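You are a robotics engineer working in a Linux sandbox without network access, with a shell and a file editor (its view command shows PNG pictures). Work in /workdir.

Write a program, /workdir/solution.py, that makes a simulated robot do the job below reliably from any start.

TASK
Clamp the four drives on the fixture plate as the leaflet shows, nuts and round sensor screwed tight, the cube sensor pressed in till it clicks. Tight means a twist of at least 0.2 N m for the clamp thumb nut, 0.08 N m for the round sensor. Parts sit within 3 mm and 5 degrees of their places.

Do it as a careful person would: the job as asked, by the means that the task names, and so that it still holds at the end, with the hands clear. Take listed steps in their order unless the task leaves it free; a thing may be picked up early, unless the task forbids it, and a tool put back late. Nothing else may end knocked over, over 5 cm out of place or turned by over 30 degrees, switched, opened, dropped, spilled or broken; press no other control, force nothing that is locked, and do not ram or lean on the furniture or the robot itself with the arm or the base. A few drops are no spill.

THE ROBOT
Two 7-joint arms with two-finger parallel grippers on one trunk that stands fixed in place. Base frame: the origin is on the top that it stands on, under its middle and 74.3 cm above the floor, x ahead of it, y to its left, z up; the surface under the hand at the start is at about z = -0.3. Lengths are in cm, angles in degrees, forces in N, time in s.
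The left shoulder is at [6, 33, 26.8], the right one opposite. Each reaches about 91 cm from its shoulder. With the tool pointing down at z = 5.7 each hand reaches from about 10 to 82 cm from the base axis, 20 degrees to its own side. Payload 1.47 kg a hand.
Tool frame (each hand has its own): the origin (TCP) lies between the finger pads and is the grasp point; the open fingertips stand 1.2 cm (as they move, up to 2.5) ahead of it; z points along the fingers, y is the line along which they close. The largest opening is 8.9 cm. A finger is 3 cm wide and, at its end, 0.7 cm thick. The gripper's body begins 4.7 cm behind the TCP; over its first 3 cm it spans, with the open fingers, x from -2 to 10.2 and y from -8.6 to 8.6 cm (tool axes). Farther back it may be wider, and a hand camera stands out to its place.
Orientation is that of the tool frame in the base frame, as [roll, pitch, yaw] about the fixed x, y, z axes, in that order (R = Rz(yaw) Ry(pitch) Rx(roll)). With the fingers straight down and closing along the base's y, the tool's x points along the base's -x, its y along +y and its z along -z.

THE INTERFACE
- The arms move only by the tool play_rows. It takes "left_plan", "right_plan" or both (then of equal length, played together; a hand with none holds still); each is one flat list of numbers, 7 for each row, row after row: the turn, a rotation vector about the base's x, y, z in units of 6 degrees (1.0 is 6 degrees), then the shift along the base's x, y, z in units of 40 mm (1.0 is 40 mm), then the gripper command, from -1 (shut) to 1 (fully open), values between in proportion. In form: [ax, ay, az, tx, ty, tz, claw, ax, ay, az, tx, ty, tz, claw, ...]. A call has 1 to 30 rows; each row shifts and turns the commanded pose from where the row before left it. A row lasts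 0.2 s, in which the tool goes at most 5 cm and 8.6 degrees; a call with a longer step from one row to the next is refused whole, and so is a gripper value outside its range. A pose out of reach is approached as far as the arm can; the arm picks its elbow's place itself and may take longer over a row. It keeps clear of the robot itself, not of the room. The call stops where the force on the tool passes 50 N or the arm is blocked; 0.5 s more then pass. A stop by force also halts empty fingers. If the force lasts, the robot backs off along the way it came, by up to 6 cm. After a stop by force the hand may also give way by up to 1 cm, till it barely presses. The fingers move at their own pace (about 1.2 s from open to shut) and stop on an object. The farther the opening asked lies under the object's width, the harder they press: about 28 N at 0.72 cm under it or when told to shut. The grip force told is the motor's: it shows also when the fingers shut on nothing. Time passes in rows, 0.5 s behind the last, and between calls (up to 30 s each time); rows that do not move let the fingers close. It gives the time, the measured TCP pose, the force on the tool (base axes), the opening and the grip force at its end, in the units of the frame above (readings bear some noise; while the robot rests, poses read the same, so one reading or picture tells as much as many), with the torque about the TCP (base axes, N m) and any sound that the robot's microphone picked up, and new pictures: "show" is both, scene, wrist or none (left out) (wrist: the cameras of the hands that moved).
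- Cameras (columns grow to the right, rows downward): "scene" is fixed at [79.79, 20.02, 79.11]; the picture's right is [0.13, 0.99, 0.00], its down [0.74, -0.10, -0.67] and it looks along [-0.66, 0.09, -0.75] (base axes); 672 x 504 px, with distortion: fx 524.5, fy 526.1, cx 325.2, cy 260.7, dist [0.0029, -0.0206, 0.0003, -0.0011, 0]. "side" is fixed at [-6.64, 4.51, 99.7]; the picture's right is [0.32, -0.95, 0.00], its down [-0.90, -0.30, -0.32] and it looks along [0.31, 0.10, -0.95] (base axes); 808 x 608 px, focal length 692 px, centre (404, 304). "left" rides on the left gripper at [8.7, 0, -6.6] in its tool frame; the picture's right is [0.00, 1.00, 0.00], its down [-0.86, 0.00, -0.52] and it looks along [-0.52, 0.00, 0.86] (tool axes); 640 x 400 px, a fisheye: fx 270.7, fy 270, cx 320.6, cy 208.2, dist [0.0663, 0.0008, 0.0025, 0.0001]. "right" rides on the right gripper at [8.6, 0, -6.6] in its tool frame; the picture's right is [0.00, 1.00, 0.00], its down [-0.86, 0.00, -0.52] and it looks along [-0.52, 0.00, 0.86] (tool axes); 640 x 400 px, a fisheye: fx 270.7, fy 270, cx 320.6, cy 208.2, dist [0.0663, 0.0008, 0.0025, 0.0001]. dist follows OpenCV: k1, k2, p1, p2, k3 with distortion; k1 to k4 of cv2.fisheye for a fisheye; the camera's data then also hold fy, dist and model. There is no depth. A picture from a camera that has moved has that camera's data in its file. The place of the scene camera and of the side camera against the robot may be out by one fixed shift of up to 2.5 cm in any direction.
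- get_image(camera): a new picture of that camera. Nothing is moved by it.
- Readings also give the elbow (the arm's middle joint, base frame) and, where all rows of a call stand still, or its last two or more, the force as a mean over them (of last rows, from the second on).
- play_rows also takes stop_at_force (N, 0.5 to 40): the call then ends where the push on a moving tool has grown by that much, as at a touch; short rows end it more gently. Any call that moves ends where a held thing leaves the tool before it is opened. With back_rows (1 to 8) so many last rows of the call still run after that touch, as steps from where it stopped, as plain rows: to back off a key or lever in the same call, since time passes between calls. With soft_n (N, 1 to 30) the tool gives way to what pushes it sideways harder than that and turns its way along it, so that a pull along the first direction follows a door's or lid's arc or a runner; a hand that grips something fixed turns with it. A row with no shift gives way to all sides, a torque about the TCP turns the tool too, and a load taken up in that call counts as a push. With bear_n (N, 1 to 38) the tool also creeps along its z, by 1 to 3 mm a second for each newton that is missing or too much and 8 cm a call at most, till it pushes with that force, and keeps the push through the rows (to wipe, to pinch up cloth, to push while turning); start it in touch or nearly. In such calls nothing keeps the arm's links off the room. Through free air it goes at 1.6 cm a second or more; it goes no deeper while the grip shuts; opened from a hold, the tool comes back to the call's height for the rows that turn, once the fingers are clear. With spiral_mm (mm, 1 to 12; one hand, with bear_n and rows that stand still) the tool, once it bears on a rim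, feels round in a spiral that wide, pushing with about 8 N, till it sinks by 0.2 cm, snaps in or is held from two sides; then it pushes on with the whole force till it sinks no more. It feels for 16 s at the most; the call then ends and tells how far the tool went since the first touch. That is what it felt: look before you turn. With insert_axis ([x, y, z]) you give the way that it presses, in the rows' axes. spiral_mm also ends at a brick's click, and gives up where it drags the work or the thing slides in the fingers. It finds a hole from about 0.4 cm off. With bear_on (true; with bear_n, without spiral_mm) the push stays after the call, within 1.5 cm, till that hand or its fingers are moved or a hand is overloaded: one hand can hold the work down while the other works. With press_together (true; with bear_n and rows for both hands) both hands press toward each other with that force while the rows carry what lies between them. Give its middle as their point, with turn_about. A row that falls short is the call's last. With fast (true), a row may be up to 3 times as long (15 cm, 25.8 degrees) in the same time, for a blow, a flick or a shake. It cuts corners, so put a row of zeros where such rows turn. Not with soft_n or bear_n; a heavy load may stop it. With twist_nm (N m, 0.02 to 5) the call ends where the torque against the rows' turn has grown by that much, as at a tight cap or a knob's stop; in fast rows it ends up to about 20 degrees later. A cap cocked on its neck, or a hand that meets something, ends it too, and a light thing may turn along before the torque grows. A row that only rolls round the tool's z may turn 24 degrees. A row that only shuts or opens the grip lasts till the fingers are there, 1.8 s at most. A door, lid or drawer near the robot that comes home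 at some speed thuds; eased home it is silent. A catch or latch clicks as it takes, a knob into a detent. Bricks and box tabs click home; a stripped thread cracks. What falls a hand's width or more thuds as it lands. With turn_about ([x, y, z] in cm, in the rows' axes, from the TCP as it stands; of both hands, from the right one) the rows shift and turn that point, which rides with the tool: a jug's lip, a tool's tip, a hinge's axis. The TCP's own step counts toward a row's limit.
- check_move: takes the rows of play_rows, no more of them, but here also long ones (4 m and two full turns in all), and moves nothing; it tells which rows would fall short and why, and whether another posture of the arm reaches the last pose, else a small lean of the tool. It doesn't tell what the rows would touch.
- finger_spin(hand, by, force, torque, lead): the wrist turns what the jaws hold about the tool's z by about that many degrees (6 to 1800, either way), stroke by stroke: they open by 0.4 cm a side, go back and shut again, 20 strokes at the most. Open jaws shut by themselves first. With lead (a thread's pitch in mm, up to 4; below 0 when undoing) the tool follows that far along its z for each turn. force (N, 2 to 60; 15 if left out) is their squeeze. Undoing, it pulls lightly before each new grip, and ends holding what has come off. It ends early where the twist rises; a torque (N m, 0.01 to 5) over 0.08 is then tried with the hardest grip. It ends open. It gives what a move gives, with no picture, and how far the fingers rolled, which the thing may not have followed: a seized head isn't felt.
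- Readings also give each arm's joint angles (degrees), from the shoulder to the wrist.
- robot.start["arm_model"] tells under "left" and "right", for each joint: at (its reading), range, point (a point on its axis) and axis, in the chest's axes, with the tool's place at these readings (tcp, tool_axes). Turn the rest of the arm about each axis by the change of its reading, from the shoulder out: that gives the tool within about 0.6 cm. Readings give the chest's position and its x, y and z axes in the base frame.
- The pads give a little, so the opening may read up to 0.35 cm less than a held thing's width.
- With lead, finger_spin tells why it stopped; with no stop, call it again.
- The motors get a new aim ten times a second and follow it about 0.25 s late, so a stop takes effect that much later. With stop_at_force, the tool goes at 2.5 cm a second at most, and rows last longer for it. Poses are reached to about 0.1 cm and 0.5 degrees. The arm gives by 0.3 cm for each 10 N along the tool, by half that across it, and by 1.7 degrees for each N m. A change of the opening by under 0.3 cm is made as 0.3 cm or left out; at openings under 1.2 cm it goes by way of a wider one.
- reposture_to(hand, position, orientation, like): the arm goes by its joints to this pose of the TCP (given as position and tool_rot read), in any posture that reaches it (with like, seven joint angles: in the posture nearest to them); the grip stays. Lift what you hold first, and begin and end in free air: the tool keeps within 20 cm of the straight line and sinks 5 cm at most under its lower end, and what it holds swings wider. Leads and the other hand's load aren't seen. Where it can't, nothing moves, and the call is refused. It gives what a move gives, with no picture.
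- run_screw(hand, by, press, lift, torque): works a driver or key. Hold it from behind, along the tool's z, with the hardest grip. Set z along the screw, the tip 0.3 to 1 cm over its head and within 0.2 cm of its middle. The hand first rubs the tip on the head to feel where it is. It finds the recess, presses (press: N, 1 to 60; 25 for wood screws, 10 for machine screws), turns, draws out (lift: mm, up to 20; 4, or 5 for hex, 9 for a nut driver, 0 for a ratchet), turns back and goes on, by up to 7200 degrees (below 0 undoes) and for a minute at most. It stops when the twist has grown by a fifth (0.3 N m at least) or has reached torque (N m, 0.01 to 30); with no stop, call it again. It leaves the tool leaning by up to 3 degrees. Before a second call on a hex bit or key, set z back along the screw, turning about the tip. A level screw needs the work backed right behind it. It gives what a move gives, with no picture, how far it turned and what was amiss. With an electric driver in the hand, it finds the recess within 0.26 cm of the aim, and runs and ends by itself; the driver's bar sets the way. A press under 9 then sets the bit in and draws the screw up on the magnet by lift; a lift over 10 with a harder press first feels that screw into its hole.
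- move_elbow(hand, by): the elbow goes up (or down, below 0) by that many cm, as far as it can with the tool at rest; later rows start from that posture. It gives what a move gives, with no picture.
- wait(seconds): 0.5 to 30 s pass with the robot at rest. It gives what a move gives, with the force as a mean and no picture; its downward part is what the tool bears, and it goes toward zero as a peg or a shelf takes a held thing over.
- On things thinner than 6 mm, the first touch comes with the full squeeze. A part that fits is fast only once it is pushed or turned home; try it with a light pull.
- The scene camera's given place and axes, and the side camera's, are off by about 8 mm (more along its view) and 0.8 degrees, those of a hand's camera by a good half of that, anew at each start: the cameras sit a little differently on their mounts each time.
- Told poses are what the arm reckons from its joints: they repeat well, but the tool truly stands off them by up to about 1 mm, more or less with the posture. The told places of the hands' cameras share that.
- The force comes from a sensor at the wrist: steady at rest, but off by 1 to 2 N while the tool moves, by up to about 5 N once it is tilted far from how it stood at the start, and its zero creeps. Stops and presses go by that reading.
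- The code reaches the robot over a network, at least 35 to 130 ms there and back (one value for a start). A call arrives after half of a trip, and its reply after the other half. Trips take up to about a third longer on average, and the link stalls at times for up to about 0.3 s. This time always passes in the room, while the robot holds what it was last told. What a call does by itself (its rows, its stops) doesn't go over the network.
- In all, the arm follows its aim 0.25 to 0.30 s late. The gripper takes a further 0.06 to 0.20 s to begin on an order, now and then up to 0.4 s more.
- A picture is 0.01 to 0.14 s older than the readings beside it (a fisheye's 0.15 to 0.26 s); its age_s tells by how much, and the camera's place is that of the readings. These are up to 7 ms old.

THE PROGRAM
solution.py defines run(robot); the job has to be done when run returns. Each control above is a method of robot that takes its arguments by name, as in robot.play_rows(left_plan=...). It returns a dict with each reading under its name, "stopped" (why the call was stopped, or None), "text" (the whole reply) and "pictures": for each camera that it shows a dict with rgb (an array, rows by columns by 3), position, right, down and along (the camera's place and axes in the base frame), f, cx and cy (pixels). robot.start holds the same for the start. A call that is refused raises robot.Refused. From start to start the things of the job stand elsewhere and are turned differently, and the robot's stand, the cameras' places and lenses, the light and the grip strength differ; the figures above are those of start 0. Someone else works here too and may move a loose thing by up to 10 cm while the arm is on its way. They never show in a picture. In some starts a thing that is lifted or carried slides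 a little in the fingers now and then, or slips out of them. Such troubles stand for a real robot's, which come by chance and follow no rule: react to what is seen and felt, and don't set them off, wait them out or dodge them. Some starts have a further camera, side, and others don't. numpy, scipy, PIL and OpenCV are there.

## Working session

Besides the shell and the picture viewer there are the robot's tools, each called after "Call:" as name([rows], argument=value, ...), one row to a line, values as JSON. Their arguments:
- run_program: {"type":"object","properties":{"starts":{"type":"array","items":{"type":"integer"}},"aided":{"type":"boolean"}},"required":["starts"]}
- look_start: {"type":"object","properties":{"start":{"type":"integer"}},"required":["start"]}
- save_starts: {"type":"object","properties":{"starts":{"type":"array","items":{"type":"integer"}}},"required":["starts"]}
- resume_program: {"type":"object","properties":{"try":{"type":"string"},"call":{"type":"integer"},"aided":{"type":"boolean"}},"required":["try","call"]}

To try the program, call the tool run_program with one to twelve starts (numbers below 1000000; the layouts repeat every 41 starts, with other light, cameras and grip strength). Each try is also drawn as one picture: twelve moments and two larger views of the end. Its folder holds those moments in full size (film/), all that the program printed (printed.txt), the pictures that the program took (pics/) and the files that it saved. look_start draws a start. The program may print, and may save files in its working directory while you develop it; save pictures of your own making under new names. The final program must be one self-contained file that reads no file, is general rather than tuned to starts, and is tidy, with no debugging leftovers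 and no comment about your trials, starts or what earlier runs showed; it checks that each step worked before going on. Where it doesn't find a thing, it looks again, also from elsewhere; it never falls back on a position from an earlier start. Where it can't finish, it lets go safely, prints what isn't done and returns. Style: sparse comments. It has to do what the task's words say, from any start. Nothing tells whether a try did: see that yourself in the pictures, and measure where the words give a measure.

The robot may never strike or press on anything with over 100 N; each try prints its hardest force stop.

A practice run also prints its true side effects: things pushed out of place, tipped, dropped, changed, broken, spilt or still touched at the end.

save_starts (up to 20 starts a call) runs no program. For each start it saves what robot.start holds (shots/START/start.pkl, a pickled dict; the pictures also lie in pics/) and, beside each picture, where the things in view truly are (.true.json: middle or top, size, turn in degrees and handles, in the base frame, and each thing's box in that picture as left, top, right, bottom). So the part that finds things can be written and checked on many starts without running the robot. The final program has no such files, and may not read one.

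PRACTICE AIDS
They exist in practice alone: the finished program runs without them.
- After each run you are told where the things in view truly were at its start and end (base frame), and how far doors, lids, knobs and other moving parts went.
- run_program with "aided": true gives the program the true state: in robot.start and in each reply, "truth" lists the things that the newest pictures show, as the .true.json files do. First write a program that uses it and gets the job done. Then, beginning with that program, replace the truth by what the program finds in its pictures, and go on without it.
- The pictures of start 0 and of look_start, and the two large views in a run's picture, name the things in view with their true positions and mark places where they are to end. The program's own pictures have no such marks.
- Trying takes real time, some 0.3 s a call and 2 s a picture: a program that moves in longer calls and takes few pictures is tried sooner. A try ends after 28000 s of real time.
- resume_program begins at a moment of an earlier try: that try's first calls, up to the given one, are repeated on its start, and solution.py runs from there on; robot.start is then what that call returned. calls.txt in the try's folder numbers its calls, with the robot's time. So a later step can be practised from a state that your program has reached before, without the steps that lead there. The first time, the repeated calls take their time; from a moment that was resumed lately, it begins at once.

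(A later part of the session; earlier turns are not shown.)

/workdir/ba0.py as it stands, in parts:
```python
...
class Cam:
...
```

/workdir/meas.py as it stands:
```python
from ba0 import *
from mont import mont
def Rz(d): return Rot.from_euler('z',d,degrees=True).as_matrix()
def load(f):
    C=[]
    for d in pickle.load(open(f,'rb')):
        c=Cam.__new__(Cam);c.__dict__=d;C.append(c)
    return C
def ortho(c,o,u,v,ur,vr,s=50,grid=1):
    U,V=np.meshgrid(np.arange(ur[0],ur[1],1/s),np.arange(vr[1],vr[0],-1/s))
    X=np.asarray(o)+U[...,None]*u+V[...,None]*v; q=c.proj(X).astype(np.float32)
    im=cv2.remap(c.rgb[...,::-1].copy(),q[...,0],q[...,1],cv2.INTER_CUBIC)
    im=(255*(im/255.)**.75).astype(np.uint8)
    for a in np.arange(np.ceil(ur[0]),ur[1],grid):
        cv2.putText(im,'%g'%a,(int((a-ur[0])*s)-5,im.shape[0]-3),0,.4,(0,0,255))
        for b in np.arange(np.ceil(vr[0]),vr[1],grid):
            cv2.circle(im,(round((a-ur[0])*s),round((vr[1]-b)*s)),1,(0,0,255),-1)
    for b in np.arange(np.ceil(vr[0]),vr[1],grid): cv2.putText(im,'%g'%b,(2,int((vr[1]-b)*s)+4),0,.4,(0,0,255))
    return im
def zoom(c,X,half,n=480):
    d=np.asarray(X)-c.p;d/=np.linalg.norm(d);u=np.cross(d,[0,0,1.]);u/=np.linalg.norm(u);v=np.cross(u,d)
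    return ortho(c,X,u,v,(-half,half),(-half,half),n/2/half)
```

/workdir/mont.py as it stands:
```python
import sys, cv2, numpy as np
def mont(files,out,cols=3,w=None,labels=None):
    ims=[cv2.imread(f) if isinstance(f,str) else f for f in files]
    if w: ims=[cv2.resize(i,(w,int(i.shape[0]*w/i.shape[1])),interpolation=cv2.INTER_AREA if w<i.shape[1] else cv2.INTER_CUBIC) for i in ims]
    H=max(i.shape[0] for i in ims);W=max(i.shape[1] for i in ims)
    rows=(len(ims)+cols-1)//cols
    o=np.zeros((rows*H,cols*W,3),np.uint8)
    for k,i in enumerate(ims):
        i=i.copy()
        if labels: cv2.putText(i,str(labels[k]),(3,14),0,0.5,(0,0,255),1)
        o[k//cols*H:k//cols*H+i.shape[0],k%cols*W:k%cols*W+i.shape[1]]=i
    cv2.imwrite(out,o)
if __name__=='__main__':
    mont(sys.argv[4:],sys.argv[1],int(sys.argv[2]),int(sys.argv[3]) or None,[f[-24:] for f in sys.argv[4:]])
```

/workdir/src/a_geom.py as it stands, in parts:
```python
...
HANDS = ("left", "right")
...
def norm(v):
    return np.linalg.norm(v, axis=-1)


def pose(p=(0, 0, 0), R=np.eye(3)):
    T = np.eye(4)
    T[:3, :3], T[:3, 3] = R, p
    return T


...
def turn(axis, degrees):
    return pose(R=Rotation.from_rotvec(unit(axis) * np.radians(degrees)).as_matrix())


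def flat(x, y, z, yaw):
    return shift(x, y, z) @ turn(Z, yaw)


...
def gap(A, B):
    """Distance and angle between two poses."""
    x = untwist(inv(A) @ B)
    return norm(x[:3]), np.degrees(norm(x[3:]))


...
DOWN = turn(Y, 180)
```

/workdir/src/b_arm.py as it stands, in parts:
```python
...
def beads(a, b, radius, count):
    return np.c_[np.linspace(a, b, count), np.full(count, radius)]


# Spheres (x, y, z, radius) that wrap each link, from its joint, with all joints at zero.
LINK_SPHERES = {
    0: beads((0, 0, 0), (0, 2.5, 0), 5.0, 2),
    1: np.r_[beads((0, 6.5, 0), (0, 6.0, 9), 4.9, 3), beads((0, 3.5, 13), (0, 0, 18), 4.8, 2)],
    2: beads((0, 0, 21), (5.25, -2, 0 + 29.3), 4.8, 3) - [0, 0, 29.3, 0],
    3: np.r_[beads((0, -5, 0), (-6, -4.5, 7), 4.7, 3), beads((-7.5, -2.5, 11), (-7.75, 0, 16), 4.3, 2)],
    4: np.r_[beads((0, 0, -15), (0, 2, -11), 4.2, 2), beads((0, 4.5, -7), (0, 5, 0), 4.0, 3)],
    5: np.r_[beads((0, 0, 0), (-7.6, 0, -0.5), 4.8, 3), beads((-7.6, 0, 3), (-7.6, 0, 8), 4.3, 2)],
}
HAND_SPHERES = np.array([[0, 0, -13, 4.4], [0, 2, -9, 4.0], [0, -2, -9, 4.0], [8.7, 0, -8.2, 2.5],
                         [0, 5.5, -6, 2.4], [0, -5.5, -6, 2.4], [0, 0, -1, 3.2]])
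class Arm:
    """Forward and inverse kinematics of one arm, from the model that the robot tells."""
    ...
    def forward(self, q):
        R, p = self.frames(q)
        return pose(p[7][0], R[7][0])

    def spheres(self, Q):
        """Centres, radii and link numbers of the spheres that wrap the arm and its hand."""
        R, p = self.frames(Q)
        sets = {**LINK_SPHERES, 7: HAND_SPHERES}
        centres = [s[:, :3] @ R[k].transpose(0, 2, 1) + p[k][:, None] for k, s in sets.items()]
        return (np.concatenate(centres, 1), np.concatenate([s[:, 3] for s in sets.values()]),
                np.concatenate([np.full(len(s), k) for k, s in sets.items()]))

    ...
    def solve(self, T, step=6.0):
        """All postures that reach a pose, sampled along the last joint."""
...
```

View /workdir/v/a.png

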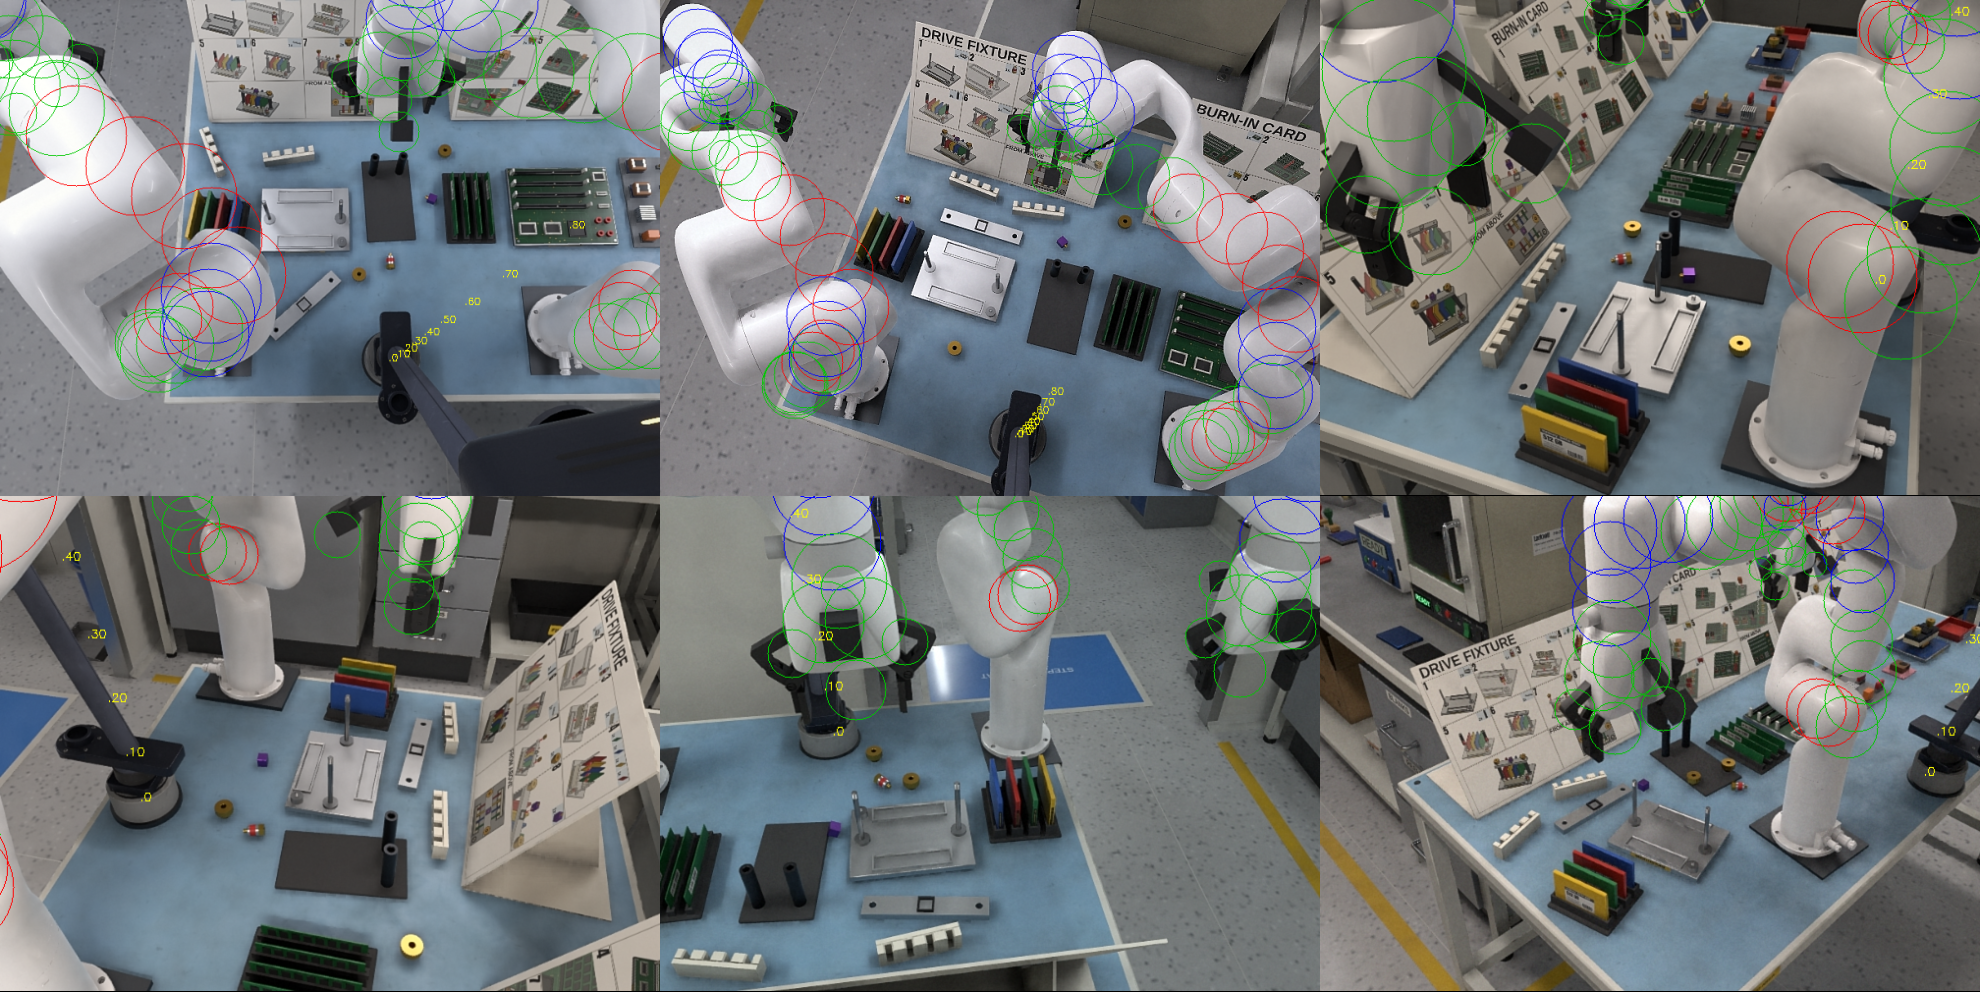

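```bash
cd /workdir && python3 - <<'E'
import re
s=open('src/b_arm.py').read()
a=s.index('LINK_SPHERES = {');b=s.index('HAND_SPHERES')
s=s[:a]+'''LINK_SPHERES = {
    0: beads((0, 0, 0), (0, -3, 0), 4.8, 2),
    1: np.r_[beads((0, -7, 0), (0, -7, 9), 4.6, 3), beads((0, -4, 13), (0, 0, 17), 4.6, 2)],
    2: beads((0, 0, -8), (5.25, 2, 0), 4.6, 3),
    3: np.r_[beads((0, 7, 0), (-6, 6, 8), 4.4, 3), beads((-7.5, 3, 11), (-7.75, 0, 15), 4.2, 2)],
    4: np.r_[beads((0, 0, -15), (0, -2, -11), 4.0, 2), beads((0, -6, -7), (0, -6, 0), 3.8, 3)],
    5: np.r_[beads((0, 0, 0), (-7.6, 0, -0.5), 4.6, 3), beads((-7.6, 0, 3), (-7.6, 0, 8), 4.3, 2)],
}
'''+s[b:]
open('src/b_arm.py','w').write(s)
E
cat > build.py <<'E'
import sys,glob
files=sys.argv[1:] or sorted(glob.glob('src/[a-z]_*.py'))
out=''
for f in files:
    t=''.join(l for l in open(f) if '#dev' not in l)
    out+=t.strip('\n')+'\n\n\n'
open('solution.py','w').write(out.rstrip('\n')+'\n')
E
cat > x1.py <<'E'
import time,pickle
def run(robot):
    d=robot.start;A={h:Arm(d['arm_model'][h],d['chest position']) for h in HANDS};D=[]
    def rp(h,q):
        T=A[h].forward(q);t=time.time()
        try:
            r=robot.reposture_to(hand=h,position=T[:3,3].tolist(),orientation=Rotation.from_matrix(T[:3,:3]).as_euler('xyz',degrees=True).tolist(),like=[float(x) for x in q])
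        except robot.Refused as e:
            print('REFUSED',h,np.round(q),T[:3,3].round(1),e,round(time.time()-t,1));return
        M=pose(r[h+'_position'],Rotation.from_euler('xyz',r[h+'_tool_rot'],degrees=True).as_matrix())
        print(h,r['time_s'],np.round(q),np.round(r[h+'_joint angles']-np.array(q),1),T[:3,3].round(1),np.round(gap(T,M),2),r['stopped'],round(time.time()-t,1))
        return r
    def best(h,T,q0):
        S=A[h].solve(T,2);return S[np.abs(S-q0)[:,[2,4]].sum(1).argmin()]
    def snap(h,r):
        r=robot.wait(seconds=.5);p={c:robot.get_image(camera=c)['pictures'][c] for c in h};r.pop('pictures',0);D.append((p,r))
    z=np.zeros(7)
    r=rp('right',best('right',flat(35,-25,45,110)@turn(Y,-50)@DOWN,z));print(r['text'])
    for q in ([0,-20,0,120,0,80,0],[90,-30,0,150,0,60,90],[-90,-20,0,120,0,80,0],[30,-30,60,150,60,60,0]):
        r=rp('left',q);snap(['right','scene'],r)
    rp('right',[-30,-30,0,130,0,80,-100])
    rp('left',best('left',flat(30,35,45,-130)@turn(Y,-50)@DOWN,z));snap(['left'],r)
    for x,y,zz,yaw in [(35,20,25,-90),(35,20,25,90),(35,20,20,180),(35,20,25,10),(35,20,25,-40),(30,25,20,-90),(24,22,20,-90),(24,22,18,-90)]:
        rp('left',best('left',flat(x,y,zz,yaw)@DOWN,z))
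    pickle.dump(D,open('arm.pkl','wb'))
E
python3 build.py src/a_geom.py src/b_arm.py x1.py
```

```text
(no output)
```

Call:
run_program(starts=[17], aided=true)

```text
start 17: the program ran to its end; ended at 53 s after 29 calls; force stops 0; side effects: none; picture: runs/006_start17/film.png
truly, at the start (base frame, cm): fixture plate middle [21.2, 16.6, 4.9], turned -86.0 degrees; comb block middle [7.8, 18.9, 0.8], turned -84.0 degrees; comb block middle [39.1, 3.6, 0.8], turned 98.0 degrees; red test drive middle [21.9, 32.3, 3.4], turned -90.0 degrees; yellow test drive middle [21.9, 37.5, 3.4], turned -90.0 degrees; blue test drive middle [22.0, 29.7, 3.4], turned -90.0 degrees; green test drive middle [21.9, 34.9, 3.4], turned -90.0 degrees; spacer sleeve middle [32.0, 3.6, 3.5], turned -85.0 degrees; spacer sleeve middle [32.5, -2.0, 3.5], turned -85.0 degrees; clamp bar middle [33.9, 32.5, 0.1], turned -85.0 degrees; clamp thumb nut middle [23.0, -8.0, 0.2], turned -35.0 degrees; clamp thumb nut middle [9.2, -6.2, 0.2], turned -96.0 degrees; round sensor middle [23.9, 2.7, 0.7], turned 130.0 degrees; cube sensor middle [36.7, 18.0, 0.1], turned 146.0 degrees; drive fixture leaflet middle [52.2, 19.6, 12.5], turned -87.0 degrees; peg board middle [26.1, 0.2, 0.4], turned -85.0 degrees
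truly, at the end (base frame, cm): fixture plate middle [21.2, 16.6, 4.9], turned -86.0 degrees; comb block middle [7.8, 18.9, 0.8], turned -84.0 degrees; comb block middle [39.1, 3.6, 0.8], turned 98.0 degrees; red test drive middle [21.9, 32.3, 3.4], turned -90.0 degrees; yellow test drive middle [21.9, 37.5, 3.4], turned -90.0 degrees; blue test drive middle [22.0, 29.7, 3.4], turned -90.0 degrees; green test drive middle [21.9, 34.9, 3.4], turned -90.0 degrees; spacer sleeve middle [32.0, 3.6, 3.5], turned -85.0 degrees; spacer sleeve middle [32.5, -2.0, 3.5], turned -85.0 degrees; clamp bar middle [33.9, 32.5, 0.1], turned -85.0 degrees; clamp thumb nut middle [23.0, -8.0, 0.2], turned -35.0 degrees; clamp thumb nut middle [9.2, -6.2, 0.2], turned -96.0 degrees; round sensor middle [23.9, 2.7, 0.7], turned 130.0 degrees; cube sensor middle [36.7, 18.0, 0.1], turned 146.0 degrees; drive holder middle [21.9, 33.6, 0.5], turned -90.0 degrees; peg board middle [26.1, 0.2, 0.4], turned -85.0 degrees
right 4.6 [-18. -18.  -1. 109.  42. 118.  62.] [ 2.3 -0.1 -1.8  0.1 -0.3 -0.5  0.6] [ 35. -25.  45.] [0.01 0.22] None 3.9
time_s: 4.6
left_position: [33.76, 47.49, 38.97]
left_tool_rot: [-179.8, 0.0, -179.9]
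left_wrist_force: [0.0, 0.1, 0.0]
left_wrist_torque: [-0.01, 0.01, 0.0]
left_gripper_width: 8.89
left_gripper_force: 0.1
left_joint angles: [-36.6, -30.5, 6.1, 118.3, 3.2, 92.2, 148.8]
left_elbow: [-1.99, 26.39, 54.71]
right_position: [34.99, -25.0, 45.01]
right_tool_rot: [180.0, 49.9, -70.2]
right_wrist_force: [-2.8, -2.1, 2.5]
right_wrist_torque: [-0.07, -0.36, -0.44]
right_gripper_width: 8.89
right_gripper_force: 0.0
right_joint angles: [-16.0, -18.6, -2.5, 109.2, 42.0, 117.8, 62.6]
right_elbow: [1.69, -31.99, 56.22]
chest position: [0.01, 0.0, 26.8]
chest axes: [[1.0, 0.0, 0.0], [0.0, 1.0, 0.0], [0.0, 0.0, 1.0]]
left 8.3 [  0 -20   0 120   0  80   0] [ 1.8  0.1 -1.6 -0.1 -0.3  0.1  0.4] [43.6 33.  33.1] [0.03 0.25] None 3.2
left 12.2 [ 90 -30   0 150   0  60  90] [-3.3 -0.1  3.   0.1  1.8  0.1 -1.8] [ 6.   2.  19.7] [0.07 0.2 ] None 2.4
left 18.0 [-90 -20   0 120   0  80   0] [ 2.8 -0.2 -2.2  0.2 -1.  -0.2  0.8] [ 6.  70.6 33.1] [0.05 0.3 ] None 4.3
REFUSED left [ 30 -30  60 150  60  60   0] [-2.  -2.1 13. ] it found no way there; nothing moved 0.1
right 24.5 [ -30  -30    0  130    0   80 -100] [ 2.8  0.  -2.2  0.  -1.   0.   0.9] [ 34.2 -49.3  31.8] [0.03 0.17] None 3.5
left 28.5 [ 152. -107.    1.   96.  -26.  141.  174.] [-77.8  53.7 -59.8   5.1  33.  -19.  -88.1] [30. 35. 45.] [0.03 0.14] None 3.6
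left 31.7 [ 24. -31.   0. 142.   0.  69. 114.] [-0.5  0.   0.2 -0.1  0.2  0.1 -0.5] [35. 20. 25.] [0.05 0.25] None 1.9
left 36.0 [ 24. -31.   0. 142.   0.  69. -66.] [ 1.4  0.1 -1.3 -0.  -0.6  0.   0.6] [35. 20. 25.] [0.01 0.17] None 3.6
left 38.6 [ 24. -29.   0. 148.   0.  60.  24.] [-1.5  0.3  1.4 -0.4  0.8  0.2 -0.9] [35. 20. 20.] [0.05 0.44] None 2.7
left 42.7 [  24.  -31.    0.  142.    0.   69. -146.] [ 2.4 -0.1 -2.   0.  -1.2 -0.2  0.8] [35. 20. 25.] [0.05 0.32] None 3.7
left 49.5 [ 24. -31.   0. 142.   0.  69. 164.] [-2.9  0.   2.5 -0.1  1.4  0.1 -1.3] [35. 20. 25.] [0.05 0.14] None 6.4
left 51.5 [ 18. -45.   1. 158.   0.  66. 108.] [-0.7 -0.1  0.5 -0.   0.5  0.  -0.7] [30. 25. 20.] [0.05 0.22] None 1.9
left 52.5 [ 32. -57.  -1. 164.  -1.  73. 122.] [-2.6 -0.1  2.2  0.1  2.  -0.1 -2. ] [24. 22. 20.] [0.04 0.17] None 1.0
left 53.4 [ 32. -56.  -1. 167.  -1.  69. 122.] [-2.9  0.1  2.5 -0.   2.3 -0.  -2.3] [24. 22. 18.] [0.08 0.22] None 0.8
```

```bash
cd /workdir && cat > t2.py <<'E'
import sys;sys.path.insert(0,'src')
from b_arm import *
import pickle
from ba0 import Cam
from mont import mont
d=pickle.load(open('shots/17/start.pkl','rb'))
A={h:Arm(d['arm_model'][h],d['chest position']) for h in HANDS}
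ims=[]
D=pickle.load(open('runs/006_start17/arm.pkl','rb'))
for p,r in D[:3]+D[4:]:
    h='right' if 'right' in p else 'left';o='left' if h=='right' else 'right'
    c=Cam(p[h]);im=cv2.resize(c.rgb[...,::-1],None,fx=2.4,fy=2.4,interpolation=cv2.INTER_CUBIC)
    C,rr,k=A[o].spheres(r[o+'_joint angles'])
    for q,a,kk in zip(C[0],rr,k):
        u=c.proj(q);cv2.circle(im,tuple((u*2.4).astype(int)),int(a/norm(q-c.p)*275*2.4),[(0,0,255),(0,200,0),(255,0,0)][kk%3],1)
    ims.append(im[100:900,280:1260][::-1,::-1])
mont(ims,'v/a.png',2)
# pole
from meas import ortho,load
C=load('cams1.pkl')
d=pickle.load(open('shots/16/start.pkl','rb'));q=d['pictures']['scene']
class P:
    rgb=q['rgb']
    def proj(s,X):
        L=(X-q['position'])@np.c_[q['right'],q['down'],q['along']];return L[...,:2]/L[...,2:]*q['f']+[q['cx'],q['cy']]
E=pickle.load(open('runs/005_start1/cap.pkl','rb'))
mont([ortho(P(),[0,0,0],X,Z,(-25,15),(-3,60),10,5),ortho(Cam(D[0][0]['right']),[0,0,0],X,Z,(-35,15),(-3,123),5,10),ortho(C[7],[0,0,0],X,Z,(-15,15),(-3,28),20,2),ortho(P(),[0,-5,0],X,Z,(45,75),(-3,30),19,2)],'v/b.png',4)
E
python3 t2.py
```

```text
(no output)
```

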